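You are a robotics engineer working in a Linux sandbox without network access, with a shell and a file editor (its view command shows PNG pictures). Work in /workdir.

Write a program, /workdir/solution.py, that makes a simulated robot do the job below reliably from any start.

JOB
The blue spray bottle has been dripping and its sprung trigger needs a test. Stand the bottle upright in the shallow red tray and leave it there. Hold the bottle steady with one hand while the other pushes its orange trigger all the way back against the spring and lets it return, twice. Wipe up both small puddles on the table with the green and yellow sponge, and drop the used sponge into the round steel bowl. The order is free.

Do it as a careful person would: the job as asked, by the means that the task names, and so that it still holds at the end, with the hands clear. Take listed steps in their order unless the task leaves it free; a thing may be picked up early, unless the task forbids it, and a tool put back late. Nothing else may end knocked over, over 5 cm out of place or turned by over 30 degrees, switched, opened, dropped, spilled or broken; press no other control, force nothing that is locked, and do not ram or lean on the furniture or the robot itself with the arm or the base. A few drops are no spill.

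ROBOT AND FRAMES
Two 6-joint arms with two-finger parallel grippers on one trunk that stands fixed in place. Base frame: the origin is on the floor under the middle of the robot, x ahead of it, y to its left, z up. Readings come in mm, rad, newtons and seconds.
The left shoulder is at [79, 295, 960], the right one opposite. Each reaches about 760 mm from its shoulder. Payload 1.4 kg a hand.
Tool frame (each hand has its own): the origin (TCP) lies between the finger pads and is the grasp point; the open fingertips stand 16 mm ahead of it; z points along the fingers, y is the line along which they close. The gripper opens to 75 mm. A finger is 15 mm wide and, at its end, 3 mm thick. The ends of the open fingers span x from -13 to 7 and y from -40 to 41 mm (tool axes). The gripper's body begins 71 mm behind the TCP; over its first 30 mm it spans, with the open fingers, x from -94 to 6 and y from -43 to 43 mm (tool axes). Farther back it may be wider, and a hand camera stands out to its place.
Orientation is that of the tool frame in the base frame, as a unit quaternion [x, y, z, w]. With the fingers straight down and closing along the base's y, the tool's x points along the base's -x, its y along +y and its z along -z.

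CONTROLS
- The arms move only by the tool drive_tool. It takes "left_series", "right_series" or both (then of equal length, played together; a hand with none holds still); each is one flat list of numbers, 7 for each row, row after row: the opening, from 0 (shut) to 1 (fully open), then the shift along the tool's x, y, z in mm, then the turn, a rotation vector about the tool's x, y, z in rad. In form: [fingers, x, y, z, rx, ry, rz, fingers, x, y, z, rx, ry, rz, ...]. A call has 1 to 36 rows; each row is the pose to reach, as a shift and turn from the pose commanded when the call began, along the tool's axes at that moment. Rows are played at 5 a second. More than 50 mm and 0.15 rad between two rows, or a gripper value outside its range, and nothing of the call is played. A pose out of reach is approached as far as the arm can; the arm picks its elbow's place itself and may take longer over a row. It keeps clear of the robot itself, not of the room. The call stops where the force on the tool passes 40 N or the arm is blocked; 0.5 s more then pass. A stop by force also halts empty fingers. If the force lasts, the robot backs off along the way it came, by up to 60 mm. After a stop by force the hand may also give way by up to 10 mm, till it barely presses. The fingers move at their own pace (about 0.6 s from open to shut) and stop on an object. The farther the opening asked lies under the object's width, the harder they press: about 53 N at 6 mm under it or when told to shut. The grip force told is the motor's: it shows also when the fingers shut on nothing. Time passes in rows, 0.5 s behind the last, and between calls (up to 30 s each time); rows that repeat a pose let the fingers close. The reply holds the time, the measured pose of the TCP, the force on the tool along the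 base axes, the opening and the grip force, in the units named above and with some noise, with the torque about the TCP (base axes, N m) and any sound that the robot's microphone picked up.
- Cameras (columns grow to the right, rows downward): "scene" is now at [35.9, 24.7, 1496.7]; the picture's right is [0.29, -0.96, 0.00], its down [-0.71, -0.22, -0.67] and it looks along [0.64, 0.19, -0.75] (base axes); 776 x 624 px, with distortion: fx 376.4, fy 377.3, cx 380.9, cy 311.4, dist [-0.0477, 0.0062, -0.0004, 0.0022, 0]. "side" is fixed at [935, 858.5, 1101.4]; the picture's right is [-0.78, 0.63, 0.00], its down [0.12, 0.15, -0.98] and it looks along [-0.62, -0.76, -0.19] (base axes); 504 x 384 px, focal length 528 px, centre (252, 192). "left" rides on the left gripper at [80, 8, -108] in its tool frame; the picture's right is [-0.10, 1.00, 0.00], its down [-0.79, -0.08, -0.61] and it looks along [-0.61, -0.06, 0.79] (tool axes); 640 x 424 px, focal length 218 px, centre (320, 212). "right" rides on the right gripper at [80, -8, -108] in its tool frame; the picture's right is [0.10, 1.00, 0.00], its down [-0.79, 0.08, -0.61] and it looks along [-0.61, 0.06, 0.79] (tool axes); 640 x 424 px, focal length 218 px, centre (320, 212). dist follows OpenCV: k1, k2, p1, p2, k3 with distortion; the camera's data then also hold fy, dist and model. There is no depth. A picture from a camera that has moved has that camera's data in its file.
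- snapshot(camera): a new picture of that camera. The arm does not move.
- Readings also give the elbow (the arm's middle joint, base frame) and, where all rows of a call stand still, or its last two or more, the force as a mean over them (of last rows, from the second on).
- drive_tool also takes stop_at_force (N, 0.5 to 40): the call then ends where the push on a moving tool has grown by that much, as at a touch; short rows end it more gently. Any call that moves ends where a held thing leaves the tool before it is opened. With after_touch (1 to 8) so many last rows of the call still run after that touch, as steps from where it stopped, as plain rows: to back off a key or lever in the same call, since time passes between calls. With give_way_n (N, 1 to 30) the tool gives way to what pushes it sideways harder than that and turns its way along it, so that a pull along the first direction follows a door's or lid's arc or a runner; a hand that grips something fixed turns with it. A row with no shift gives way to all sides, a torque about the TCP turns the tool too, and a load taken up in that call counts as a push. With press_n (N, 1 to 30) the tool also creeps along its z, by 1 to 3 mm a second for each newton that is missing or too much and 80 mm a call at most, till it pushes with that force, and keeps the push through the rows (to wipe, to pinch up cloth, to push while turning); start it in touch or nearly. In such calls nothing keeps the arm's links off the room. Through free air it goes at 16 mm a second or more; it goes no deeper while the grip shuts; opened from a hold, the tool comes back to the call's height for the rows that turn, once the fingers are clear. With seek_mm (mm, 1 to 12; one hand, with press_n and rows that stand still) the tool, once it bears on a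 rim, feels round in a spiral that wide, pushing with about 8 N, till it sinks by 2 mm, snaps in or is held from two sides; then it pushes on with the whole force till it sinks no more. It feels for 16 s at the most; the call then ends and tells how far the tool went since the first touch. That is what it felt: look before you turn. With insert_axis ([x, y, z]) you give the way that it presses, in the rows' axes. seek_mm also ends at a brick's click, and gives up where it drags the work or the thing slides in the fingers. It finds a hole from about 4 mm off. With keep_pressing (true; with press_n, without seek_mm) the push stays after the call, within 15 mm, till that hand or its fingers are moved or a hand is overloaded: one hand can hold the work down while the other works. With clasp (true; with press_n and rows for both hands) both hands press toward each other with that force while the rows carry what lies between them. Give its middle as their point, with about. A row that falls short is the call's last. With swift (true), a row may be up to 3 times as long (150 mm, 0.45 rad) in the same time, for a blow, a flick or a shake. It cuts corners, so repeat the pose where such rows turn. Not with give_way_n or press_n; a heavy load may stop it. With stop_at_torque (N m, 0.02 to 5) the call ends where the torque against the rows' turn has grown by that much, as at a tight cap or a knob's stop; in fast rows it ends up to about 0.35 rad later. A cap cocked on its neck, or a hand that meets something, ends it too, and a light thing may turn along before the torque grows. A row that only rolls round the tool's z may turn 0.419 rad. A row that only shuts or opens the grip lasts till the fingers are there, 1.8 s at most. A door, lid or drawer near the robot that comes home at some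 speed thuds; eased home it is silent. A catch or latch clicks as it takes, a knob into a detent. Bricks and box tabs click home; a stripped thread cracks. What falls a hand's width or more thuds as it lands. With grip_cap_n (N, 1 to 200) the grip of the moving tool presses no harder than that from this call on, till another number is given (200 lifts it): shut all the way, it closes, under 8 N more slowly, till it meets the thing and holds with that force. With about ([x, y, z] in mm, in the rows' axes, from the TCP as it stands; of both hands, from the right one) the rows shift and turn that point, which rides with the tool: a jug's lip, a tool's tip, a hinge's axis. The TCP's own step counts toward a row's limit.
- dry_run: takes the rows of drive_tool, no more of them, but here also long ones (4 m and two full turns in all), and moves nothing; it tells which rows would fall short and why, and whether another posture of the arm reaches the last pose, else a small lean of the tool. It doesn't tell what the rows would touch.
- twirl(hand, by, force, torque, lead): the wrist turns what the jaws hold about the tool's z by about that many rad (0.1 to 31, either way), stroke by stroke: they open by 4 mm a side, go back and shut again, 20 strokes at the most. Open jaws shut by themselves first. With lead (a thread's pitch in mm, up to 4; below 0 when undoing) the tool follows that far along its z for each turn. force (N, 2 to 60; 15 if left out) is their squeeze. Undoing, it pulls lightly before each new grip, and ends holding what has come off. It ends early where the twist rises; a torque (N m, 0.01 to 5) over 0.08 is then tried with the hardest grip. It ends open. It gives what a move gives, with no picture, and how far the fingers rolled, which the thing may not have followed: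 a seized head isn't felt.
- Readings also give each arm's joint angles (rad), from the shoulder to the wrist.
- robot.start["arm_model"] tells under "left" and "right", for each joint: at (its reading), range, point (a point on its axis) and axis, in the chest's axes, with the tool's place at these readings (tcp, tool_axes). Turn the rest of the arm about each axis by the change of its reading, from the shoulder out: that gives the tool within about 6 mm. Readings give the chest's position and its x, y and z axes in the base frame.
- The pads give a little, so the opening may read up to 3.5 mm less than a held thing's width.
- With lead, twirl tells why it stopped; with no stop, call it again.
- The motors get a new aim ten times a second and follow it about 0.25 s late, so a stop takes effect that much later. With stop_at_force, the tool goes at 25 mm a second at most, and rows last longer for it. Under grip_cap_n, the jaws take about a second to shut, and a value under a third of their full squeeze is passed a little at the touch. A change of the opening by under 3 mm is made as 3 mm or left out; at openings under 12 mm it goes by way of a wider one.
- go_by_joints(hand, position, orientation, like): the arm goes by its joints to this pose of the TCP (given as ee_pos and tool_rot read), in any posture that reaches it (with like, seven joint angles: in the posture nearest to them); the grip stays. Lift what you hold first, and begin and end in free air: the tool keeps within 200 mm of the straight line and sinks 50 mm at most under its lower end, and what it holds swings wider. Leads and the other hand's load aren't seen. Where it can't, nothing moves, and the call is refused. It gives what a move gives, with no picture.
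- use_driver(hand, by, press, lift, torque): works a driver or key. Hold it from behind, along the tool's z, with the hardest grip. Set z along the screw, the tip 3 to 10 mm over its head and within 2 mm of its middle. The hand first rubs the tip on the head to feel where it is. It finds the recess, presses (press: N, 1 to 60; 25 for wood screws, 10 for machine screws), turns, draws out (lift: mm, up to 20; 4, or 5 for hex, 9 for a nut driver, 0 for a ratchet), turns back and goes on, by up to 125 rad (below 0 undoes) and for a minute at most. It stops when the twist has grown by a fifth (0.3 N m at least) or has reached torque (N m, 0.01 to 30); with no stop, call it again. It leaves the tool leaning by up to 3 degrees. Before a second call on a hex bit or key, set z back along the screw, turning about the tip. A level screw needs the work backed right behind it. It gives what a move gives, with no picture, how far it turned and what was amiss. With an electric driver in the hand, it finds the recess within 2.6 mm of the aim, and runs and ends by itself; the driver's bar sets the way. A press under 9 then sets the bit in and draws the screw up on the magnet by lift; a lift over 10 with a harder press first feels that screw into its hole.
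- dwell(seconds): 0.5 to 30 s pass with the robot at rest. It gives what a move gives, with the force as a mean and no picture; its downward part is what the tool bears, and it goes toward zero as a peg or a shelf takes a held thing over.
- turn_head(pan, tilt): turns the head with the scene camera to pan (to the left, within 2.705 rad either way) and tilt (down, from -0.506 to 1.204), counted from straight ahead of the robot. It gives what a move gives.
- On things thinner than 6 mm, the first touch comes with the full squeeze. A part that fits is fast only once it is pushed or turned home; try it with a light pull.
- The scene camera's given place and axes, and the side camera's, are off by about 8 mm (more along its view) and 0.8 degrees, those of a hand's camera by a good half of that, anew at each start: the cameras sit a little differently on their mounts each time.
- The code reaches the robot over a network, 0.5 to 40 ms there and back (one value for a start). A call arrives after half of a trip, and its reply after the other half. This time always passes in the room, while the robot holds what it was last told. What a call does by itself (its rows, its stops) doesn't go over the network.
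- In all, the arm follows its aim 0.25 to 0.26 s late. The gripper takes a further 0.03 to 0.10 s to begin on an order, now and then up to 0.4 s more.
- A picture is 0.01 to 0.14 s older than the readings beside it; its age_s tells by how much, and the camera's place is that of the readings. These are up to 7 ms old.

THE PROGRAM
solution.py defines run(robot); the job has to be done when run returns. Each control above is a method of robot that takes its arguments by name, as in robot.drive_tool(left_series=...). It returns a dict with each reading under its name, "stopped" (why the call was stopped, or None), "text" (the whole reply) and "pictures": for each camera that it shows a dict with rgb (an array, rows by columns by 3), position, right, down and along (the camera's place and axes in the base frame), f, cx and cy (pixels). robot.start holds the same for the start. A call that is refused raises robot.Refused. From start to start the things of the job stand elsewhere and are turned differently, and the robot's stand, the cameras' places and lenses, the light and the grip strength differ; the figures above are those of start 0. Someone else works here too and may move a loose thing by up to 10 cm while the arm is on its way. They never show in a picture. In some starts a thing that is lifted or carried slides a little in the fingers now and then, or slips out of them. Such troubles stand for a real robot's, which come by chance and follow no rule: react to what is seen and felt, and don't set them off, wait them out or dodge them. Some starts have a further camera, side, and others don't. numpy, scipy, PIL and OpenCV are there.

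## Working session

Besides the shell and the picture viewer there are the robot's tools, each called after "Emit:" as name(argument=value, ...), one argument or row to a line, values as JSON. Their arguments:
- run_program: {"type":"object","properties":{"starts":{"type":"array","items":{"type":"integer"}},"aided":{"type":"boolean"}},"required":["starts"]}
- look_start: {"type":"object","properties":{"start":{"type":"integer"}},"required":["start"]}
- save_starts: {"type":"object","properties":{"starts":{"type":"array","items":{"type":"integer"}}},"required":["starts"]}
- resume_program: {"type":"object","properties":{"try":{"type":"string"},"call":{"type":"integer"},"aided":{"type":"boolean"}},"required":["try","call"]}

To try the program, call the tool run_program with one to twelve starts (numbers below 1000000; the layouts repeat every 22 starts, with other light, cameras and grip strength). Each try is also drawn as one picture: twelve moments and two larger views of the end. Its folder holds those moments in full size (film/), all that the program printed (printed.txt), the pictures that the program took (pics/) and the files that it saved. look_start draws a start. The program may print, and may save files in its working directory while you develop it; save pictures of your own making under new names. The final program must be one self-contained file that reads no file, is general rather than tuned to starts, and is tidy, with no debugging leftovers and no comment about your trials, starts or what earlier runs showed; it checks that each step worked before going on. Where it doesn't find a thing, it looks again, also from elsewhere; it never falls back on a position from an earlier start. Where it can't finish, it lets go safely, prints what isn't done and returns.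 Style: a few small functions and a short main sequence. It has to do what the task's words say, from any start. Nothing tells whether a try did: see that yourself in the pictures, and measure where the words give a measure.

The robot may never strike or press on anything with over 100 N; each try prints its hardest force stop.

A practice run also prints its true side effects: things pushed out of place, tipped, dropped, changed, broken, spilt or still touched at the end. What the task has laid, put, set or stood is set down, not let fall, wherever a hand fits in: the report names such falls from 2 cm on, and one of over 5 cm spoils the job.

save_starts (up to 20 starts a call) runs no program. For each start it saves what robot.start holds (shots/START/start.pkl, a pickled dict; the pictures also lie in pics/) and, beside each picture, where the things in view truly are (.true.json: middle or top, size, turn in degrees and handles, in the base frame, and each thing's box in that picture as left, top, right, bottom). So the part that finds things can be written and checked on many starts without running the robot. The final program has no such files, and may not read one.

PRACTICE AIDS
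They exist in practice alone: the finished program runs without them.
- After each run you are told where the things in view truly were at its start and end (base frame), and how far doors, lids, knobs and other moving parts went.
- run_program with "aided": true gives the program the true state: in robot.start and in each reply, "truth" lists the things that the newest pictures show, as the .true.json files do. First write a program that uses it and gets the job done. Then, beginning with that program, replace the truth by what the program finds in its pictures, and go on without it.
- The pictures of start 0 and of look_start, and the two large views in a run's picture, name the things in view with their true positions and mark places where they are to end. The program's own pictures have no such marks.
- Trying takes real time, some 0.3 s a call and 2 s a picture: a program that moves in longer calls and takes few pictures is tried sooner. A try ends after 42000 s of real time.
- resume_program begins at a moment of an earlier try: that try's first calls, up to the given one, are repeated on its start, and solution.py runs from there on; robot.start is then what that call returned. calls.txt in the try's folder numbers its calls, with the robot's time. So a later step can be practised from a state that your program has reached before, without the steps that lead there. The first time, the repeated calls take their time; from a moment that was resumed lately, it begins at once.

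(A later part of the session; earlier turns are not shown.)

```bash
cd /workdir && cat src/a_motion.py
```

```text
"""Wipe up two puddles, test a spray bottle's trigger and stand the bottle in the red tray.

Lengths are in mm, angles in rad. A pose is a pair (position, rotation matrix) in the base frame.
"""
import itertools
from math import acos, asin, atan2, cos, hypot, pi, sin

import cv2
import numpy as np
from scipy.spatial.transform import Rotation

TABLE = 760.0
X, Y, UP = np.eye(3)


class Trouble(Exception):
    """A step did not work out."""


# ---------------------------------------------------------------- geometry

def rot(vector):
    return cv2.Rodrigues(np.asarray(vector, float))[0]


def rotvec(matrix):
    return Rotation.from_matrix(matrix).as_rotvec()


def flat(heading):
    return np.array([cos(heading), sin(heading), 0.0])


def wrap(angle, period=2 * pi):
    return (angle + period / 2) % period - period / 2


def tool(heading, lean, roll=0.0):
    """Fingers down, leant toward `heading`; without roll the hand camera is on the near side."""
    return rot(UP * heading) @ rot(Y * (pi - lean)) @ rot(UP * roll)


def chained(first, second):
    """The second pose, given in the frame of the first, in the base frame."""
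    return first[0] + first[1] @ second[0], first[1] @ second[1]


def inverse(pose):
    return -pose[1].T @ pose[0], pose[1].T


def backed(pose, distance):
    """The pose drawn back along the fingers."""
    return pose[0] - distance * pose[1][:, 2], pose[1]


def raised(pose, height):
    return pose[0] + height * UP, pose[1]


# ---------------------------------------------------------------- arms

SHOULDER, UPPER_ARM, FOREARM, WRIST = 20.0, 264.0, 252.2, 74.0
FOREARM_KINK = 0.240
HAND = np.array([44.0, 0.0, 166.0])
LIMITS = np.array([[-2.5, -1.53, 0.35, -1.53, -1.53, -2.05], [2.5, 2.05, 2.75, 1.53, 1.53, 2.05]])
HAND_BALLS = np.array([[-3, 38, 6, 12], [-3, -38, 6, 12], [-20, 42, -30, 22], [-20, -42, -30, 22],
                       [-45, 0, -95, 55], [80, 0, -108, 32], [-44, 0, -166, 48]], float)


class Arm:
    """One arm: its kinematics, and moves that work against the give of its soft joints."""

    def __init__(self, robot, readings, hand):
        self.robot, self.readings, self.hand = robot, readings, hand
        self.base = np.add(readings["chest position"], readings["arm_model"][hand]["point"][0] * (X + Y))
        side = np.sign(self.base[1])
        self.home = np.array([200.0, side * 420, 1015.0]), tool(side * 0.6, 0)
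        self.opening, self.camera_offset = 1.0, np.zeros(3)

    def read(self, name):
        return np.array(self.readings[f"{self.hand}_{name}"])

    @property
    def pose(self):
        return self.read("ee_pos"), Rotation.from_quat(self.read("tool_rot")).as_matrix()

    def look(self):
        return View(self.robot.snapshot(camera=self.hand)["pictures"][self.hand], self.pose[1] @ self.camera_offset)

    def joints(self, pose):
        """Swivel, shoulder, elbow and three wrist angles that give the pose."""
        x, y, z = pose[0] - pose[1] @ HAND - self.base
        swivel = atan2(y, x)
        m = rot(UP * -swivel) @ pose[1]
        pitch = atan2(m[0, 2], m[2, 2]) % (2 * pi)
        out, z = hypot(x, y) - SHOULDER - WRIST * sin(pitch), z - WRIST * cos(pitch)
        bend = (out ** 2 + z ** 2 - UPPER_ARM ** 2 - FOREARM ** 2) / (2 * UPPER_ARM * FOREARM)
        bend = acos(max(-1.0, min(1.0, bend)))
        shoulder = atan2(out, z) - atan2(FOREARM * sin(bend), UPPER_ARM + FOREARM * cos(bend))
        elbow = bend + FOREARM_KINK
        return np.array([swivel, shoulder, elbow, pitch - shoulder - elbow,
                         -asin(max(-1.0, min(1.0, m[1, 2]))), atan2(m[1, 0], m[1, 1])])

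    def slack(self, *poses):
        """How far the joints stay from their limits in all these poses; below 0: out of reach."""
        angles = np.array([self.joints(pose) for pose in poses])
        return min((angles - LIMITS[0]).min(), (LIMITS[1] - angles).min())

    def chain(self, angles):
        """The elbow, the wrist and the tool's pose at these joint angles."""
        swivel, shoulder, elbow, wrist, bend, roll = angles
        out, pitch = flat(swivel), shoulder + elbow + wrist
        links = [(SHOULDER, pi / 2), (UPPER_ARM, shoulder), (FOREARM, shoulder + elbow - FOREARM_KINK), (WRIST, pitch)]
        points = self.base + np.cumsum([n * (sin(a) * out + cos(a) * UP) for n, a in links], axis=0)
        turn = rot(UP * swivel) @ rot(Y * pitch) @ rot(X * bend) @ rot(UP * roll)
        return points[1], points[2], (points[3] + turn @ HAND, turn)

    def balls(self, angles):
        """Centres and radii of balls that cover the hand and the forearm."""
        elbow, wrist, (place, turn) = self.chain(angles)
        centres = np.vstack([place + HAND_BALLS[:, :3] @ turn.T, np.linspace(wrist, elbow, 5)])
        return centres, np.r_[HAND_BALLS[:, 3], [45] * 5]

    def outward(self, place):
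        """The heading from the arm's base to the place."""
        return atan2(place[1] - self.base[1], place[0] - self.base[0])

    def play(self, poses, **options):
        """Go through the poses, counted from the first."""
        for first in range(0, len(poses) - 1, 36):
            place, turn = poses[first]
            rows = [np.r_[self.opening, turn.T @ (p - place), rotvec(turn.T @ r)] for p, r in poses[first + 1:first + 37]]
            self.readings.update(self.robot.drive_tool(**{f"{self.hand}_series": np.ravel(rows).tolist()}, **options))
            if self.readings["stopped"]:
                raise Trouble(self.readings["stopped"])

    def line(self, goal, step=30):
        place, turn = self.pose
        shift, spin = goal[0] - place, rotvec(goal[1] @ turn.T)
        count = int(max(np.linalg.norm(shift) / step, np.linalg.norm(spin) / 0.11)) + 1
        self.play([(place + shift * t, rot(spin * t) @ turn) for t in np.linspace(0, 1, count + 1)])

    def sweep(self, goal):
        """Carry something level to the goal, turning it about the upright the way the wrist allows."""
        ends = self.pose, goal
        first, last = (self.outward(place) + wrap(atan2(-turn[0, 1], turn[1, 1]) - self.outward(place)) for place, turn in ends)
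        rest = rotvec(rot(UP * (first - last)) @ goal[1] @ ends[0][1].T)
        count = int(max(np.linalg.norm(goal[0] - ends[0][0]) / 20, abs(last - first) / 0.1, np.linalg.norm(rest) / 0.03)) + 2
        self.play([(ends[0][0] + (goal[0] - ends[0][0]) * t, rot(UP * (last - first) * t) @ rot(rest * t) @ ends[0][1])
                   for t in np.linspace(0, 1, count + 1)])

    def settle(self, goal, within=2.0, tries=5):
        """Add what is still missing to the command until the readings are at the goal."""
        for _ in range(tries):
            place, turn = self.pose
            if np.linalg.norm(goal[0] - place) < within and np.linalg.norm(rotvec(goal[1] @ turn.T)) < within / 70:
                break
            self.line(goal, step=15)

    def grip(self, opening, **options):
        self.opening = opening
        self.play([self.pose] * 2, **options)
        return float(self.read("gripper_width"))

    def release(self, away):
        """Open the fingers and draw them back by this shift."""
        place, turn = self.pose
        self.grip(1)
        self.line((place + away, turn), step=20)

    def travel(self, goal, obstacles):
        """Swing to the goal by the joints, round the obstacles (centres and radii of balls)."""
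        start, end = self.joints(self.pose), self.joints(goal)
        need = min(35, *(clearance(self.balls(angles), obstacles) - 3 for angles in (start, end)))
        chance = np.random.default_rng(0)
        for spread in np.linspace(0, 0.9, 400):
            via = np.clip((start + end) / 2 + spread * chance.normal(size=6), LIMITS[0] + 0.05, LIMITS[1] - 0.05)
            path = np.vstack([np.linspace(start, via, 60), np.linspace(via, end, 60)])
            if all(clearance(self.balls(angles), obstacles) > need for angles in path[::4]):
                return self.play(thinned([self.chain(angles)[2] for angles in path]))
        raise Trouble(f"no free way for the {self.hand} arm")


def thinned(poses):
    """As few of the poses as the limits on a row allow."""
    kept = [poses[0]]
    for pose, after in zip(poses[1:], poses[2:]):
        if np.linalg.norm(after[0] - kept[-1][0]) > 42 or np.linalg.norm(rotvec(after[1] @ kept[-1][1].T)) > 0.145:
            kept.append(pose)
    return kept + [poses[-1]]


def gap(balls, others):
    """The least gap between two sets of balls."""
    return (np.linalg.norm(balls[0][:, None] - others[0], axis=2) - balls[1][:, None] - others[1]).min()


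def clearance(balls, obstacles):
    """The least gap to the obstacles or to the low things on the table."""
    return min(gap(balls, obstacles), (balls[0][:, 2] - balls[1]).min() - TABLE - 70)
```

```bash
cd /workdir && cat src/b_vision.py
```

```text
# ---------------------------------------------------------------- pictures

def ramp(value, low, high):
    return np.clip((value - low) / (high - low), 0, 1)


def band(value, low, high, edge):
    return ramp(value, low - edge, low + edge) * ramp(value, high + edge, high - edge)


HUES = {"blue": (208, 255, 4, 0.4), "orange": (21, 40, 3, 0.6), "green": (75, 160, 10, 0.25),
        "yellow": (38, 75, 3, 0.42), "red": (-25, 9, 2, 0.42)}


def colour_shares(rgb):
    """For each colour, how much of each pixel has it. At an edge that is half, however blurred."""
    hue, sat, value = cv2.split(cv2.cvtColor(cv2.GaussianBlur(rgb, (0, 0), 0.6), cv2.COLOR_RGB2HSV))
    hue, light, near = (hue + 60) % 360 - 60, value / np.median(value), np.ones((5, 5), np.uint8)
    shares = {"pale": ramp(sat, 0.42, 0.28), "bright": ramp(light, 0.9, 1.5)}
    shares["dark"] = shares["pale"] * ramp(light, 0.75, 0.55)
    for name, (low, high, edge, least) in HUES.items():
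        fits = band(hue, low, high, edge) * ramp(value, 0.05, 0.1)
        strength = fits * sat * value
        core = cv2.dilate(fits * ramp(sat, least - 0.06, least + 0.06), near)
        shares[name] = core * ramp(strength / (cv2.dilate(strength, near) + 1e-3), 0.2, 0.65) * ramp(sat / least, 0.35, 0.7)
    return shares


class View:
    """A picture with its camera, and for each colour how much each pixel speaks for it (-1 to 1)."""

    COLOURS = ("none", "blue", "label", "orange", "white", "green", "yellow", "red", "lining", "dark")

    def __init__(self, picture, shift=0.0):
        self.rgb = picture["rgb"].astype(np.float32) / 255
        self.place = np.add(picture["position"], shift)
        self.axes = np.column_stack([picture["right"], picture["down"], picture["along"]])
        self.focal = np.array([picture["f"], picture.get("fy", picture["f"])])
        self.centre = np.array([picture["cx"], picture["cy"]])
        self.lens = np.array(picture.get("dist", np.zeros(5)), float)
        self.is_a = colour_shares(self.rgb)
        odds = {name: 2 * share - 1 for name, share in self.is_a.items()}
        odds.update(none=0 * odds["red"], lining=self.is_a["red"], white=self.is_a["pale"] - 1 + 0.3 * self.is_a["bright"],
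                    label=1.2 * np.maximum(self.is_a["blue"], self.is_a["green"]) - 0.2)
        in_sight = 1 - self.is_a["dark"]
        self.odds = np.dstack([odds[name] * (1 if name == "dark" else in_sight) for name in self.COLOURS])

    def pixels(self, points):
        local = (points - self.place) @ self.axes
        x, y = np.clip(local[:, :2] / np.maximum(local[:, 2:], 1), -3, 3).T
        k1, k2, p1, p2, k3 = self.lens
        r2 = x * x + y * y
        scale = 1 + r2 * (k1 + r2 * (k2 + r2 * k3))
        bent = [x * scale + 2 * p1 * x * y + p2 * (r2 + 2 * x * x), y * scale + 2 * p2 * x * y + p1 * (r2 + 2 * y * y)]
        return np.column_stack(bent) * self.focal + self.centre

    def at_height(self, pixels, height):
        """Where the rays through these pixels are this high above the table."""
        plain = (np.array(pixels, float).reshape(-1, 1, 2) - self.centre) / self.focal
        rays = np.insert(cv2.undistortPoints(plain, np.eye(3), self.lens)[:, 0], 2, 1, axis=1) @ self.axes.T
        return self.place + rays * (TABLE + height - self.place[2]) / rays[:, 2:]

    def blobs(self, colour, least):
        """The middles of the patches of a colour that have at least so many pixels, largest first."""
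        _, _, stats, middles = cv2.connectedComponentsWithStats(np.uint8(self.is_a[colour] > 0.5))
        return [middles[1 + i] for i in np.argsort(-stats[1:, 4]) if stats[1 + i, 4] >= least]

    def draw(self, shape, pose):
        """The rows, columns and colours of the pixels that the shape covers at the pose."""
        pixels = self.pixels(shape.points @ pose[1].T + pose[0])
        size = np.array(self.rgb.shape[1::-1])
        low = np.clip(pixels.min(axis=0), 0, size - 1).astype(int)
        drawn = np.zeros((np.clip(pixels.max(axis=0) + 2, low + 1, size).astype(int) - low)[::-1], np.uint8)
        corners = np.int32((pixels - low) * 16)
        for i in np.argsort(-np.linalg.norm(shape.middles @ pose[1].T + pose[0] - self.place, axis=1)):
            cv2.fillConvexPoly(drawn, cv2.convexHull(corners[shape.spans[i]]), shape.colours[i], shift=4)
        rows, columns = np.nonzero(drawn)
        return rows + low[1], columns + low[0], drawn[rows, columns]

    def match(self, shape, pose):
        """The sum of what the pixels say for the shape at the pose, and their number."""
        odds = self.odds[self.draw(shape, pose)]
        return float(odds.sum()), len(odds)

    def ignore(self, shape, pose):
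        """Let this shape say nothing about what lies behind it."""
        self.odds[self.draw(shape, pose)[:2]] = 0

    def fit(self, shape, guess, doubt, rounds=30):
        """The pose near the guess at which the shape matches best, and the mean match there.

        `doubt` tells how far the guess may be off: along x, y, z and about x, y, z.
        """
        def posed(change):
            return guess[0] + (change * doubt)[:3], rot((change * doubt)[3:]) @ guess[1]

        stiffness = 0.2 * np.sqrt(self.match(shape, guess)[1] + 1)
        pose = posed(climb(lambda c: self.match(shape, posed(c))[0] - stiffness * c @ c, 6, rounds))
        total, count = self.match(shape, pose)
        return pose, total / max(count, 50)


def climb(merit, size, rounds):
    """The numbers with the highest merit, by a cloud of samples that starts round zero and closes in."""
    chance, mean, spread = np.random.default_rng(0), np.zeros(size), np.eye(size)
    for _ in range(rounds):
        samples = chance.multivariate_normal(mean, spread, 48, method="cholesky")
        best = samples[np.argsort([-merit(sample) for sample in samples])[:10]]
        spread = 0.5 * spread + 0.5 * (best - mean).T @ (best - mean) / len(best)
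        mean = best.mean(axis=0)
    return mean


# ---------------------------------------------------------------- the things' shapes

class Shape:
    """Convex parts, each a colour and the points of its hull."""

    def __init__(self, parts, origin=0.0):
        ends = np.cumsum([len(points) for _, points in parts])
        self.points = np.vstack([points for _, points in parts]) - origin
        self.spans = [slice(start, end) for start, end in zip(np.r_[0, ends], ends)]
        self.middles = np.array([self.points[span].mean(axis=0) for span in self.spans])
        self.colours = [View.COLOURS.index(colour) for colour, _ in parts]


def ovals(*rings):
    """Level ovals, each given by its height and its half axes."""
    return np.array([(a * cos(t), b * sin(t), z) for z, a, b in rings for t in np.arange(16) * pi / 8])


def slab(width, *outline):
    """An outline in x and z with a width along y."""
    return np.array([(x, y, z) for x, z in outline for y in (-width / 2, width / 2)])


def block(length, width, low, high, corner):
    """A block with rounded upright edges."""
    middles = np.array([(1, 1), (-1, 1), (-1, -1), (1, -1)]) * (length / 2 - corner, width / 2 - corner)
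    return np.array([np.r_[middle, z] + corner * flat((i + t) * pi / 2)
                     for i, middle in enumerate(middles) for t in (0, 0.5, 1) for z in (low, high)])


BOTTLE = Shape([
    ("blue", ovals((0, 38, 24), (4, 40.5, 26), (10, 40.5, 26))), ("label", ovals((10, 40.5, 26), (72, 40.5, 26))),
    ("blue", ovals((72, 40.5, 26), (88, 39, 25), (108, 30, 20), (125, 19, 15))),
    ("blue", ovals((125, 19, 15), (138, 12.3, 12.3))), ("blue", ovals((138, 12.3, 12.3), (161, 12.3, 12.3))),
    ("orange", ovals((161, 15.8, 15.8), (181, 15.8, 15.8))), ("orange", ovals((181, 10.3, 10.3), (194, 10.3, 10.3))),
    ("white", slab(23, (-15, 193), (44, 201), (44, 224), (-15, 224))),
    ("white", slab(23, (-39, 186), (-32, 183), (-15, 193), (-15, 224), (-27, 221))),
    ("orange", slab(16, (44, 207), (58, 207), (58, 223), (44, 223))),
    ("orange", slab(13, (34, 200), (39, 200), (46.5, 174), (41.5, 174))),
    ("orange", slab(13, (46.5, 174), (41.5, 174), (37, 156), (42, 156)))], origin=170 * UP)
SPONGE = Shape([("yellow", block(90, 60, 0, 24, 5)), ("green", block(90, 60, 24, 32, 5))])
TRAY = Shape([("red", block(125, 85, 0, 22, 7)), ("lining", block(88, 62, 12, 12.5, 15))])
COLLAR = 170.0


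def heading(pose):
    return atan2(pose[1][1, 0], pose[1][0, 0])


def standing(place, yaw, height=0.0):
    return np.array([place[0], place[1], TABLE + height]), rot(UP * yaw)


def within_reach(place):
    return 230 < place[0] < 700 and abs(place[1]) < 620


# ---------------------------------------------------------------- finding things in the head camera's picture

def find(view, shape, colour, seen_at, origin_at, least, good):
    """The pose of a shape that stands on the table at one of the patches of its colour, or None."""
    found = []
    for middle in view.blobs(colour, least):
        place = view.at_height(middle, seen_at)[0]
        if within_reach(place):
            guesses = [standing(place + shift, yaw, origin_at) for yaw in np.arange(24) * pi / 12
                       for shift in (0, 15 * X, -15 * X, 15 * Y, -15 * Y)]
            guess = max(guesses, key=lambda pose: view.match(shape, pose)[0])
            found.append(view.fit(shape, guess, np.array([15, 15, 0, 0, 0, 0.3]), rounds=18))
    pose, quality = max(found, key=lambda pair: pair[1], default=(None, 0))
    return pose if quality > good else None


def find_bottle(view):
    return find(view, BOTTLE, "blue", 85, COLLAR, 200, 0.25)


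def find_sponge(view):
    return find(view, SPONGE, "green", 32, 0, 250, 0.45)


def find_tray(view):
    return find(view, TRAY, "red", 12, 0, 150, 0.2)


CELL = 2.0
GRID = np.dstack(np.meshgrid(np.arange(220, 780, CELL), np.arange(-640, 640, CELL), indexing="ij"))


def from_above(view, height=0.0):
    """The picture's log colours, laid on the grid at this height above the table."""
    pixels = view.pixels(np.insert(GRID, 2, TABLE + height, axis=2).reshape(-1, 3)).reshape(GRID.shape)
    laid = cv2.remap(view.rgb, pixels.astype(np.float32), None, cv2.INTER_LINEAR)
    return np.log(cv2.GaussianBlur(laid, (0, 0), 1.2) + 0.01)


def slopes(image):
    return cv2.Sobel(image, -1, 0, 1) / 8 + 1j * cv2.Sobel(image, -1, 1, 0) / 8


def rings(view, height, radius):
    """For each grid point, how well the edges in the picture follow a level circle round it."""
    slope = slopes(from_above(view, height).mean(axis=2))
    edges = slope ** 2 / (np.abs(slope) ** 2 + 0.015 ** 2)
    offsets = (np.arange(-48, 49)[:, None] + 1j * np.arange(-48, 49)) * CELL + 1e-6
    ring = ramp(np.abs(np.abs(offsets) - radius), 6, 3) * (offsets / np.abs(offsets)) ** 2
    return sum(cv2.filter2D(part(edges), -1, part(ring), borderType=cv2.BORDER_CONSTANT)
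               for part in (np.real, np.imag)) / np.abs(ring).sum()


def find_bowl(view, near=None):
    """The middle of the bowl's foot, from the circles of its rim and of its floor, or None."""
    score = np.minimum(rings(view, 62, 84), rings(view, 7, 73))
    if near is not None:
        score = (score + 0.08) * (np.linalg.norm(GRID - near[:2], axis=2) < 130)
    best = np.unravel_index(score.argmax(), score.shape)
    DBG['bowl'] = score.max(), np.where(np.linalg.norm(GRID - GRID[best], axis=2) > 25, score, 0).max()
    return np.r_[GRID[best], TABLE] if score[best] > 0.45 else None


def table_map(view):
    """Masks on the grid: where the table is bare, and where it looks wet (a little bluer and darker)."""
    laid = from_above(view)
    tint, shade = laid[..., 2] - laid[..., 0], laid.mean(axis=2)
    smooth = np.abs(slopes(shade)) < 0.008
    middle = smooth & (np.abs(GRID[..., 0] - 480) < 100) & (np.abs(GRID[..., 1]) < 330)
    plain = smooth & (np.abs(tint - np.median(tint[middle])) < 0.035) & (np.abs(shade - np.median(shade[middle])) < 0.35)
    weight = cv2.GaussianBlur(np.float32(plain), (0, 0), 14) + 1e-4
    tint, shade = (layer - cv2.GaussianBlur(layer * plain, (0, 0), 14) / weight for layer in (tint, shade))
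    wet = (tint - 0.5 * shade > 0.05) & (0.025 < tint) & (tint < 0.14) & (-0.17 < shade) & (shade < 0.03)
    bare = (np.abs(tint) < 0.04) & (np.abs(slopes(laid.mean(axis=2))) < 0.012)
    return bare & ~wet, wet


def wet_patches(view):
    """The middle, the area and the share of bare table round it, for each patch that looks wet."""
    bare, wet = table_map(view)
    count, labels = cv2.connectedComponents(cv2.morphologyEx(np.uint8(wet), cv2.MORPH_OPEN, np.ones((3, 3))))
    for patch in (labels == label for label in range(1, count)):
        gap = cv2.distanceTransform(np.uint8(~patch), cv2.DIST_L2, 3) * CELL
        yield np.r_[GRID[patch].mean(axis=0), TABLE], patch.sum() * CELL ** 2, bare[(8 < gap) & (gap < 16)].mean()


def find_puddles(view):
    """The middles of the two patches most like a small puddle on bare table, or None."""
    rated = [(around - 0.5 * abs(np.log(area / 2500)), middle) for middle, area, around in wet_patches(view)
             if within_reach(middle)]
    best = [middle for rating, middle in sorted(rated, key=lambda pair: -pair[0])[:2] if rating > 0.55]
    return best if len(best) == 2 else None


def still_wet(view, puddles):
    """The middles of what is left of the puddles."""
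    return [middle for middle, area, around in wet_patches(view)
            if area > 60 and around > 0.5 and any(np.linalg.norm(middle - puddle) < 60 for puddle in puddles)]
DBG = {}


# ---------------------------------------------------------------- hand cameras

FINGER_EDGES = [((7, 39.7, 15), (7, 41.6, 0), Y), ((7, 41.6, 0), (7, 49.5, -25), Y),
                ((-6, 37.5, 14), (-22, 37.5, -10), -Y), ((7, 38, 16), (7, 39, 16), UP)]


def camera_offset(view, pose):
    """How far a hand's camera sits from its given place (tool axes), from the open fingers' outline."""
    edge = np.vstack([np.linspace(start, end, 8) for start, end, _ in FINGER_EDGES])
    outward = np.repeat([way for _, _, way in FINGER_EDGES], 8, axis=0)
    probes = np.array([(edge + gap * outward) * (1, side, 1) for gap in (1, 3, -1, -2) for side in (1, -1)])
    probes = probes.reshape(-1, 3) @ pose[1].T + pose[0]
    shade = np.log(cv2.GaussianBlur(view.rgb.mean(axis=2), (0, 0), 0.8) + 0.02)

    def contrast(change):
        pixels = view.pixels(probes - pose[1] @ change * 5).astype(np.float32)
        outside, inside = cv2.remap(shade, pixels[None], None, cv2.INTER_LINEAR).reshape(2, -1)
        return np.tanh((outside - inside) / 0.7).sum() - 0.3 * change @ change

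    return 5 * climb(contrast, 3, 30)
```

```bash
cd /workdir && cat src/c_job.py; cat dev.py mk.sh lg.py sheet.py
```

```text
# ---------------------------------------------------------------- the robot as a whole

HEAD_POSES = [(0.0, 1.0), (0.35, 0.9), (-0.35, 0.9)]
BOTTLE_BALLS = np.array([[0, 0, -130, 45], [0, 0, -70, 45], [15, 0, -10, 38], [10, 0, 25, 55]], float)


class Rig:
    """Both arms and the head."""

    def __init__(self, robot):
        self.robot, readings = robot, dict(robot.start)
        self.arms = [Arm(robot, readings, hand) for hand in ("left", "right")]
        self.bottle = None

    def other(self, arm):
        return self.arms[arm is self.arms[0]]

    def look(self):
        return View(self.robot.snapshot(camera="scene")["pictures"]["scene"])

    def travel(self, arm, goal):
        """Move an arm to the goal, clear of the other arm and of the bottle."""
        centres, radii = self.other(arm).balls(self.other(arm).joints(self.other(arm).pose))
        if self.bottle is not None:
            centres = np.vstack([centres, BOTTLE_BALLS[:, :3] @ self.bottle[1].T + self.bottle[0]])
            radii = np.r_[radii, BOTTLE_BALLS[:, 3]]
        arm.travel(goal, (centres, radii))

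    def park(self):
        for arm in self.arms:
            if np.linalg.norm(arm.pose[0] - arm.home[0]) > 40:
                self.travel(arm, arm.home)

    def prepare(self):
        self.robot.turn_head(pan=HEAD_POSES[0][0], tilt=HEAD_POSES[0][1])
        self.park()
        for arm in self.arms:
            arm.camera_offset = camera_offset(arm.look(), arm.pose)

    def survey(self):
        """A picture of the table with the arms out of the way."""
        self.park()
        view = self.look()
        self.bottle = self.seek(find_bottle, view, "bottle")
        view.ignore(BOTTLE, self.bottle)
        return view

    def seek(self, finder, view, name):
        """Find a thing in the view; failing that, with the head turned or with the hands' cameras."""
        found = finder(view)
        for pan, tilt in HEAD_POSES[::-1] if found is None else []:
            self.robot.turn_head(pan=pan, tilt=tilt)
            found = finder(self.look()) if found is None else found
        for arm in self.arms:
            found = finder(arm.look()) if found is None else found
        if found is None:
            raise Trouble(f"the {name} was not found")
        return found

    def reach(self, arm, shape, pose, hold, away, stops):
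        """Bring the hand to `hold` on a thing, coming from `away` (both in the thing's frame).

        The hand's camera finds the thing anew at each stop. Returns its pose as the arm sees it.
        """
        def stop(share):
            return chained(pose, (hold[0] + share * away, hold[1]))

        self.travel(arm, stop(1))
        doubt = np.array([18, 18, 8, 0.05, 0.05, 0.08])
        for share in stops:
            seen, quality = arm.look().fit(shape, pose, doubt)
            note("reach", arm.hand, share, seen[0] - pose[0], np.degrees(rotvec(seen[1] @ pose[1].T)), round(quality, 2))
            if quality < 0.25 or np.linalg.norm(seen[0] - pose[0]) > 45:
                raise Trouble("the thing is no longer where it was seen")
            pose, doubt = seen, np.array([6, 6, 5, 0.025, 0.025, 0.04])
            arm.settle(stop(share))
        note("reached", stop(0)[0] - arm.pose[0])
        if np.linalg.norm(stop(0)[0] - arm.pose[0]) > 7:
            raise Trouble("the hand did not get to its place")
        return pose


# ---------------------------------------------------------------- wiping

SPONGE_HOLDS = [(25 * UP, tool(way, 0.35)) for way in (0, pi)]
STROKES = np.array([(-8, -42, 0), (-8, 46, 0), (8, 46, 0), (8, -46, 0), (0, 0, 0)], float)
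OVER_THE_BOWL = 90.0


def take_sponge(rig, arm, sponge):
    """Pick the sponge up. Returns how far the arm's idea of its place lies from the head camera's."""
    hold = max(SPONGE_HOLDS, key=lambda hold: arm.slack(chained(sponge, hold), raised(chained(sponge, hold), OVER_THE_BOWL)))
    felt = rig.reach(arm, SPONGE, sponge, hold, -80 * hold[1][:, 2], (0.45, 0))
    if not 10 < arm.grip(0, grip_cap_n=15) < 62:
        raise Trouble("the sponge was missed")
    return (felt[0] - sponge[0]) * (X + Y)


def carry_sponge(arm, place, way):
    """Lift the sponge and bring it above the place. Returns the hand's pose with it on the table there."""
    down = standing(place, way, 25)[0], tool(way, 0.35)
    start = arm.pose
    arm.settle((np.r_[start[0][:2], TABLE + 25 + OVER_THE_BOWL], start[1]), within=12)
    arm.sweep(raised(down, OVER_THE_BOWL))
    return down


def wiping_way(arm, place, free):
    """The heading of the sponge that keeps its strokes on free table and within easy reach."""
    def trouble(way):
        along, across = np.abs((GRID - place[:2]) @ rot(UP * way)[:2, :2]).transpose(2, 0, 1)
        near = ramp(np.maximum(along - 53, across - 72), 30, 0)
        poses = [(standing(place + rot(UP * way) @ corner, 0, 25)[0], tool(way, 0.35)) for corner in STROKES]
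        return (near * ~free).sum() / 100 + 40 * ramp(arm.slack(*poses, raised(poses[0], OVER_THE_BOWL)), 0.3, 0)

    return min(arm.outward(place) + np.radians([0, 15, -15, 30, -30, 45, -45, 60, -60, 75, -75, 90, -90]), key=trouble)


def wipe(arm, place, way):
    """Press the sponge down beside the place and rub it across and back."""
    path = STROKES @ rot(UP * way).T
    down = carry_sponge(arm, place + path[0], way)
    arm.settle(raised(down, 15), within=5)
    arm.line(raised(down, -5), step=8)
    start, turn = arm.pose
    points = np.vstack([np.linspace(a, b, int(np.linalg.norm(b - a) / 12) + 2)[1:] for a, b in zip(path, path[1:])])
    arm.play([(start, turn)] * 6 + [(start + point - path[0], turn) for point in points],
             press_n=4, insert_axis=(turn.T @ -UP).tolist())


def into_bowl(rig, arm, bowl, shift):
    """Lower the held sponge into the bowl, wherever that stands when the hand is above it."""
    for _ in range(3):
        down = carry_sponge(arm, bowl + shift, arm.outward(bowl))
        seen = find_bowl(rig.look(), near=bowl)
        note("bowl", bowl, seen, DBG['bowl'])
        if seen is None or np.linalg.norm(seen - bowl) < 20:
            break
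        bowl = seen
    arm.settle(raised(down, 75), within=4)
    arm.settle(raised(down, 17), within=6, tries=2)


def sponge_in_bowl(view, bowl):
    return any(np.linalg.norm((view.at_height(middle, 38)[0] - bowl)[:2]) < 55 for middle in view.blobs("green", 150))


class Wiping:
    """Wipes the puddles and leaves the sponge in the bowl."""

    name = "wiping the puddles and putting the sponge in the bowl"

    def __init__(self):
        self.puddles, self.wiped = None, False

    def advance(self, rig):
        """Do what is missing. Returns True if the picture shows that nothing was."""
        view = rig.survey()
        bowl = rig.seek(find_bowl, view, "bowl")
        if self.puddles is None:
            wet = self.puddles = rig.seek(find_puddles, view, "pair of puddles")
        else:
            wet = still_wet(view, self.puddles)
        note("wet", wet, "bowl", bowl)
        if not wet and sponge_in_bowl(view, bowl):
            return True
        sponge = rig.seek(find_sponge, view, "sponge")
        free = np.logical_or(*table_map(view)) | (np.linalg.norm(GRID - sponge[0][:2], axis=2) < 85)
        arm = rig.arms[0]
        shift = take_sponge(rig, arm, sponge)
        for _ in range(3):
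            for place in wet:
                wipe(arm, place + shift, wiping_way(arm, place, free))
            into_bowl(rig, arm, bowl, shift)
            wet = still_wet(rig.look(), self.puddles)
            note("left", wet)
            if not wet:
                break
        arm.release(90 * UP)
        return False


# ---------------------------------------------------------------- planning the bottle's way

HEAD_HOLDS = [(37 * UP, tool(way, lean)) for way in (0, pi) for lean in np.radians([0, 15, 30, 45, 60])]
PINCHES = [(np.array([16.0, -5 * side, -11.0]), tool(side * pi / 2, pi / 2)) for side in (1, -1)]
CARRY_HEIGHT, TRAY_FLOOR = 42.0, 4.0


def way_in(arm, stand, hold):
    """From where the hand best comes to a hold on the head (in the bottle's frame), and its slack there."""
    ways = -75 * hold[1][:, 2], 8 * UP - 95 * np.cross(hold[1][:, 1], UP)
    rated = [(arm.slack(chained(stand, (hold[0] + away, hold[1]))), away) for away in ways]
    return max(rated, key=lambda pair: min(pair[0], 0.2))


def strain(slack):
    """A cost for being near the joints' limits."""
    return np.inf if slack < 0.04 else 0.7 * ramp(slack, 0.3, 0.04) ** 2


def holding_cost(arm, stand, hold):
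    pose = chained(stand, hold)
    slack = arm.slack(pose, raised(pose, CARRY_HEIGHT))
    return strain(min(slack, way_in(arm, stand, hold)[0] + 0.03) if slack > 0 else slack)


def best_pinch(rig, holder, stand, hold):
    """The cost of working the trigger while the bottle is held so, and the other hand's pinch for it."""
    arm, rated = rig.other(holder), []
    centres, radii = holder.balls(holder.joints(chained(stand, hold)))
    for pinch in PINCHES:
        poses = [backed(chained(stand, pinch), distance) for distance in (0, 90)]
        cost = strain(arm.slack(*poses) - 0.1)
        for pose in poses if cost < np.inf else []:
            balls = arm.balls(arm.joints(pose))
            cost += strain(gap((balls[0][4:], balls[1][4:]), (centres[4:], radii[4:])) / 150)
        rated.append((cost, pinch))
    return min(rated, key=lambda pair: pair[0])


def hiding_cost(arm, stand, hold, eye):
    """A cost for the arm coming between the head camera and the bottle's foot."""
    sight = np.linspace(stand[0] - COLLAR * UP, eye, 30)
    return 0.6 * ramp(gap(arm.balls(arm.joints(raised(chained(stand, hold), CARRY_HEIGHT))), (sight, 0)), 40, -10)


def free_spots(view, bottle):
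    """Places on the bare table, within reach of the tray, where the bottle may stand for a while."""
    bare = cv2.morphologyEx(np.uint8(table_map(view)[0]), cv2.MORPH_CLOSE, np.ones((3, 3)))
    room = cv2.distanceTransform(np.pad(bare, 1), cv2.DIST_L2, 5)[1:-1, 1:-1] * CELL
    _, areas = cv2.connectedComponents(np.uint8(room > 8))
    middle = (np.abs(GRID[..., 0] - 480) < 100) & (np.abs(GRID[..., 1]) < 330) & (room > 8)
    good = (areas == np.bincount(areas[middle]).argmax()) & (room > 68) & (np.abs(GRID[..., 1] + 100) < 280)
    spots = [bottle[0][:2]]
    for spot in GRID[good][np.argsort(-room[good])]:
        if np.linalg.norm(np.subtract(spots, spot), axis=1).min() > 50:
            spots.append(spot)
    return spots


def next_carry(rig, view, tray, tested):
    """The first carry of the cheapest way to get the trigger tested and the bottle into the tray.

    Returns the arm, the bottle's pose as it will be gripped, the hold, and its pose after the carry.
    """
    askew = np.radians([0, 10, -10, 20, -20])
    starts = [standing(rig.bottle[0], heading(rig.bottle) + turn, COLLAR + height_of(rig.bottle, tray)) for turn in askew]
    ends = [standing(tray[0], heading(tray) + turn + way, COLLAR + TRAY_FLOOR) for way in (0, pi) for turn in askew[:3]]
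    stands = starts + ends + [standing(spot, yaw, COLLAR) for spot in free_spots(view, rig.bottle)
                              for yaw in np.arange(18) * pi / 9]
    grips = list(itertools.product(rig.arms, HEAD_HOLDS))
    pick = np.array([[holding_cost(arm, stand, hold) for stand in stands] for arm, hold in grips])
    test, put = np.full(pick.shape, 0.0 if tested else np.inf), pick.copy()
    final = np.full(len(stands), np.inf)
    final[5:11] = np.tile(2 * np.abs(askew[:3]), 2)
    put[:, :5] = np.inf
    for g, s in zip(*np.nonzero(np.isfinite(pick))):
        arm, hold = grips[g]
        if not tested:
            test[g, s] = best_pinch(rig, arm, stands[s], hold)[0]
        if 5 <= s < 11:
            put[g, s] += hiding_cost(arm, stands[s], hold, view.place)
    after_test, before_test = final, np.full(len(stands), np.inf)
    for _ in range(4):
        tested_first = put + after_test
        tested_later = put + np.minimum(test + after_test, before_test)
        rest = np.minimum(test + tested_first.min(axis=1)[:, None], tested_later.min(axis=1)[:, None])
        after_test = np.minimum(final, 1 + (pick + tested_first.min(axis=1)[:, None]).min(axis=0))
        before_test = 1 + (pick + rest).min(axis=0)
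    total = (pick + rest)[:, :5] + 2 * np.abs(askew)
    g, s = np.unravel_index(total.argmin(), total.shape)
    if total[g, s] == np.inf:
        raise Trouble("the bottle or the tray is out of reach")
    at_once = not tested and test[g, s] + tested_first[g].min() <= tested_later[g].min()
    end = (tested_first if tested or at_once else tested_later)[g].argmin()
    when = "first" if at_once else "then" if not tested and test[g, end] + after_test[end] <= before_test[end] else None
    note("plan", grips[g][0].hand, "hold", g % 10, "twist", s, "to", stands[end][0], round(np.degrees(heading(stands[end]))), "tray" if end < 11 else "spot", when, round(total[g, s], 2), len(stands))
    return *grips[g], starts[s], stands[end], end < 11, when


# ---------------------------------------------------------------- handling the bottle

def height_of(bottle, tray):
    """How high the floor is on which the bottle stands."""
    return TRAY_FLOOR * in_tray(bottle, tray)


def in_tray(bottle, tray):
    """Whether the bottle's whole foot lies within the tray's walls."""
    place, turn = chained(inverse(tray), bottle)
    foot = ovals((-COLLAR, 40.5, 26)) @ turn.T + place
    return bool((np.abs(foot[:, :2]) < (66, 46)).all())


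def set_down(arm, goal):
    """Lower the hand over the goal until it sinks no more. Returns how far above the goal it ends."""
    heights = [arm.pose[0][2]]
    while len(heights) < 16 and (len(heights) < 4 or heights[-4] - heights[-1] > 4 or heights[-1] > goal[0][2] + 26):
        arm.line((np.r_[goal[0][:2], heights[-1] - 8], goal[1]))
        heights.append(arm.pose[0][2])
    note("down", np.array(heights) - goal[0][2], arm.pose[0] - goal[0])
    return heights[-1] - goal[0][2]


def lift(arm, height):
    """Raise the hand in small steps, so that the arm takes the load without swinging aside."""
    goal = raised(arm.pose, height)
    for _ in range(12):
        missing = goal[0][2] - arm.pose[0][2]
        if missing < 4:
            break
        arm.line(raised(goal, min(0, 16 - missing)))


def aim_at_tray(rig, arm, held, tray, yaw):
    """Bring the held bottle's foot over the middle of the tray, by the head camera.

    `held` is the bottle's pose in the hand, as far as known. Returns the hand's pose for setting it down.
    """
    for _ in range(5):
        view = rig.look()
        seen, quality = view.fit(BOTTLE, chained(arm.pose, held), np.array([15, 15, 2, 0.07, 0.07, 0.08]))
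        view.ignore(BOTTLE, seen)
        moved = find_tray(view)
        note("aim", round(quality, 2), seen[0], moved and moved[0], np.degrees(rotvec(seen[1])))
        if quality < 0.15:
            raise Trouble("the bottle is not in the hand as it was taken")
        if moved is not None and np.linalg.norm(moved[0] - tray[0]) > 10:
            yaw, tray = yaw + wrap(heading(moved) - heading(tray), pi), moved
        held = chained(inverse(arm.pose), seen)
        foot = seen[0] - COLLAR * seen[1][:, 2]
        goal = chained(standing(tray[0], yaw, COLLAR + TRAY_FLOOR), inverse(held))
        note("  foot", foot - tray[0], goal[0] - arm.pose[0], np.degrees(rotvec(goal[1] @ arm.pose[1].T)))
        if np.linalg.norm((foot - tray[0])[:2]) < 5 and seen[1][2, 2] > cos(0.07):
            break
        arm.settle(raised(goal, CARRY_HEIGHT - TRAY_FLOOR), within=3, tries=3)
    return goal


def squeeze_trigger(rig, arm, bottle, pinch):
    """One stroke: a finger pushes the trigger back while the other lies behind the collar. True if it went home."""
    away = -90 * pinch[1][:, 2]
    bottle = rig.reach(arm, BOTTLE, bottle, pinch, away, (0.5, 0.28, 0))
    width = arm.grip(0, grip_cap_n=45)
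    note("pinch", width, arm.read("gripper_force"))
    arm.release(bottle[1] @ away)
    return 42 < width < 54


class Bottling:
    """Tests the trigger and stands the bottle in the tray."""

    name = "testing the trigger and standing the bottle in the tray"

    def __init__(self):
        self.strokes = 0

    def test(self, rig, holder, bottle, hold):
        pinch = best_pinch(rig, holder, bottle, hold)[1]
        for _ in range(4):
            if self.strokes < 2:
                self.strokes += squeeze_trigger(rig, rig.other(holder), bottle, pinch)
        rig.travel(rig.other(holder), rig.other(holder).home)

    def advance(self, rig):
        """Make the next carry. Returns True if the picture shows that none is needed."""
        view = rig.survey()
        tray = rig.seek(find_tray, view, "tray")
        note("bottle", rig.bottle[0], round(np.degrees(heading(rig.bottle))), "tray", tray[0], round(np.degrees(heading(tray))))
        if self.strokes == 2 and in_tray(rig.bottle, tray):
            return True
        arm, hold, start, end, to_tray, when = next_carry(rig, view, tray, self.strokes == 2)
        askew = standing((0, 0), heading(start) - heading(rig.bottle), -TABLE)
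        away = way_in(arm, start, hold)[1]
        rig.reach(arm, BOTTLE, raised(rig.bottle, height_of(rig.bottle, tray)), chained(askew, hold), askew[1] @ away, (0.5, 0))
        if not 19 < arm.grip(0, grip_cap_n=200) < 28:
            raise Trouble("the bottle's head was missed")
        held = chained(inverse(arm.pose), start)
        if when == "first":
            self.test(rig, arm, start, hold)
        goal = chained(end, inverse(held))
        lift(arm, CARRY_HEIGHT)
        note("lifted")
        arm.sweep(raised(goal, CARRY_HEIGHT))
        arm.settle(raised(goal, CARRY_HEIGHT), within=4, tries=3)
        if to_tray:
            goal = aim_at_tray(rig, arm, held, tray, heading(end))
        set_down(arm, goal)
        rig.bottle = end
        if when == "then":
            self.test(rig, arm, end, hold)
        arm.release(end[1] @ way_in(arm, end, hold)[1])
        return False


# ---------------------------------------------------------------- the job

def let_go(rig):
    """Put down what the hands hold, and draw them back."""
    for arm in rig.arms:
        if np.linalg.norm(arm.pose[0] - arm.home[0]) > 40:
            if arm.opening == 0 and arm.read("gripper_width") > 8:
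                set_down(arm, raised(arm.pose, -10))
            ways = -70 * arm.pose[1][:, 2], -90 * np.cross(arm.pose[1][:, 1], UP)
            arm.release(max(ways, key=lambda away: min(0.1, arm.slack((arm.pose[0] + away, arm.pose[1])))))


def finish(rig, chore):
    """Keep at a chore until it is seen to be done, starting over after any trouble."""
    for _ in range(10):
        try:
            if chore.advance(rig):
                return True
        except (Trouble, rig.robot.Refused) as trouble:
            print("starting over:", trouble)
            let_go(rig)
    print("not done:", chore.name)
    return False


def run(robot):
    rig = Rig(robot)
    rig.prepare()
    for chore in (Wiping(), Bottling()):
        finish(rig, chore)
    rig.park()


# ---- development wrapper
import pickle, time
np.set_printoptions(precision=1, suppress=True, linewidth=200)
LOG = []
SPY = []
class Spy:
    def __init__(s, robot): s.robot = robot; s.start = robot.start; s.Refused = robot.Refused; s.tag = ''; s.n = 0; s.st = dict(robot.start); SPY.append(s)
    def __getattr__(s, k):
        def f(**kw):
            r = getattr(s.robot, k)(**kw); s.n += 1; s.st.update(r)
            if r.get('stopped'): print('  STOP', s.n, r['stopped'])
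            if k == 'snapshot':
                r2 = {a: b for a, b in r.items() if a != 'text'}
                LOG.append(dict(tag=s.tag + ' c%d' % s.n, cam=kw['camera'], r=r2, st={a: b for a, b in s.st.items() if a.startswith(('left', 'right'))}))
            return r
        return f
def tr(st, n):
    return next((t for t in st.get('truth', []) if n in t['name']), None)
def note(*a):
    s = SPY[0]; s.tag = str(a[0]); b = tr(s.st, 'spray bottle'); g = tr(s.st, 'trigger'); t = tr(s.st, 'red scrap')
    print('c%d p%d t%.0f' % (s.n, len(LOG), s.st['time_s']), *a, *(['| B', b['centre'], b['yaw'], 'tilt', b['tilt'], 'z', b['foot_top_z'][0]] if b and a[0] not in ('wet', 'bowl', 'left') else []), *(['tg', g['now']] if g and a[0] == 'pinch' else []), *(['T', t['centre'][:2]] if t and a[0] in ('aim', 'down') else []))
_run = run
def run(robot):
    spy = Spy(robot); t0 = time.time()
    try: _run(spy)
    except Exception:
        import traceback; traceback.print_exc(); print(traceback.format_exc())
    for l in LOG:
        for p in l['r']['pictures'].values(): p['rgb'] = cv2.imencode('.png', p['rgb'])[1]
    pickle.dump(LOG, open('log.pkl', 'wb'))
    print('calls', spy.n, 'real', round(time.time() - t0))
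    print('\n' * 3000)
cd /workdir; cat src/a_motion.py src/b_vision.py src/c_job.py dev.py > solution.py
import pickle,cv2,numpy as np,glob
def loadlog(d):
    L=pickle.load(open(d+'/log.pkl','rb'))
    for l in L:
        for p in l['r']['pictures'].values():
            if p['rgb'].ndim<3: p['rgb']=cv2.imdecode(p['rgb'],1)
        l['pic']=l['r']['pictures'][l['cam']]; l['T']={t['name']:t for t in l['r'].get('truth',[])}
    return L
def runs(prefix): return sorted(glob.glob('/workdir/runs/%s*'%prefix),key=lambda d:(d.split('/')[-1][:3],int(d.split('start')[-1].split('_')[0])))
import pickle,cv2,numpy as np,sys
def sheet(ims,cols,out,w=640,h=424):
    o=[]
    for im,tag in ims:
        k=min(w/im.shape[1],h/im.shape[0]); im=cv2.resize(im,None,fx=k,fy=k,interpolation=cv2.INTER_AREA if k<1 else cv2.INTER_CUBIC)
        c=np.zeros((h,w,3),np.uint8); c[:im.shape[0],:im.shape[1]]=im[:h,:w]; cv2.putText(c,tag,(5,18),0,0.6,(0,255,255),2); o.append(c)
    while len(o)%cols: o.append(o[0]*0)
    cv2.imwrite(out,np.vstack([np.hstack(o[i:i+cols]) for i in range(0,len(o),cols)]))
if __name__=='__main__':
    from lg import loadlog; L=loadlog(sys.argv[1])
    idx=[int(x) for x in sys.argv[2:]] or range(len(L))
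    print([(i,l['cam'],l['tag']) for i,l in enumerate(L)])
    sheet([(L[i]['r']['pictures'][L[i]['cam']]['rgb'][:,:,::-1],f"{i} {L[i]['cam']} {L[i]['tag']}") for i in idx],3,'/workdir/v/b.png')
```

```bash
cd /workdir && bash mk.sh && python3 -c "import solution" && echo ok
```

```text
ok
```

Emit:
run_program(
  starts=[0],
  aided=true,
)

```text
start 0: the program ran to its end; ended at 142 s after 118 calls; force stops 0; side effects: none; picture: runs/011_start0/film.png
truly, at the start (base frame, mm): spray bottle middle [420.0, -103.0, 872.0], turned -177.0 degrees; red scrap tray middle [555.0, -55.0, 771.0], turned -110.0 degrees; glass cleaner bottle trigger middle [451.0, -101.0, 940.0], turned to -0.0 degrees (shut 0.0, open 20.0); sponge middle [469.0, 268.0, 776.0]; rinse bowl middle [536.0, 453.0, 791.0], turned 124.0 degrees; steel dish middle [500.0, -500.0, 771.0], turned -90.0 degrees; pierced flasher leaf middle [501.0, -500.0, 765.0], turned -88.0 degrees; spoilt leaf middle [539.0, -49.0, 765.0], turned -102.0 degrees
truly, at the end (base frame, mm): spray bottle middle [563.0, -43.0, 877.0], turned -112.0 degrees; red scrap tray middle [555.0, -55.0, 771.0], turned -110.0 degrees; glass cleaner bottle trigger middle [574.0, -15.0, 945.0], turned to -0.0 degrees (shut 0.0, open 20.0); sponge middle [532.0, 459.0, 781.0]; rinse bowl middle [536.0, 453.0, 791.0], turned 124.0 degrees; steel dish middle [500.0, -500.0, 771.0], turned -90.0 degrees; pierced flasher leaf middle [501.0, -500.0, 765.0], turned -88.0 degrees
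truly, parts that move: glass cleaner bottle trigger turns from 0 (shut) to 20 (open) degrees: -0 at the start, -0 to 20 on the way, -0 at the end; left tackle box latch turns from 0 (shut) to 80 (open) degrees: -0 at the start, -0 to -0 on the way, -0 at the end
```

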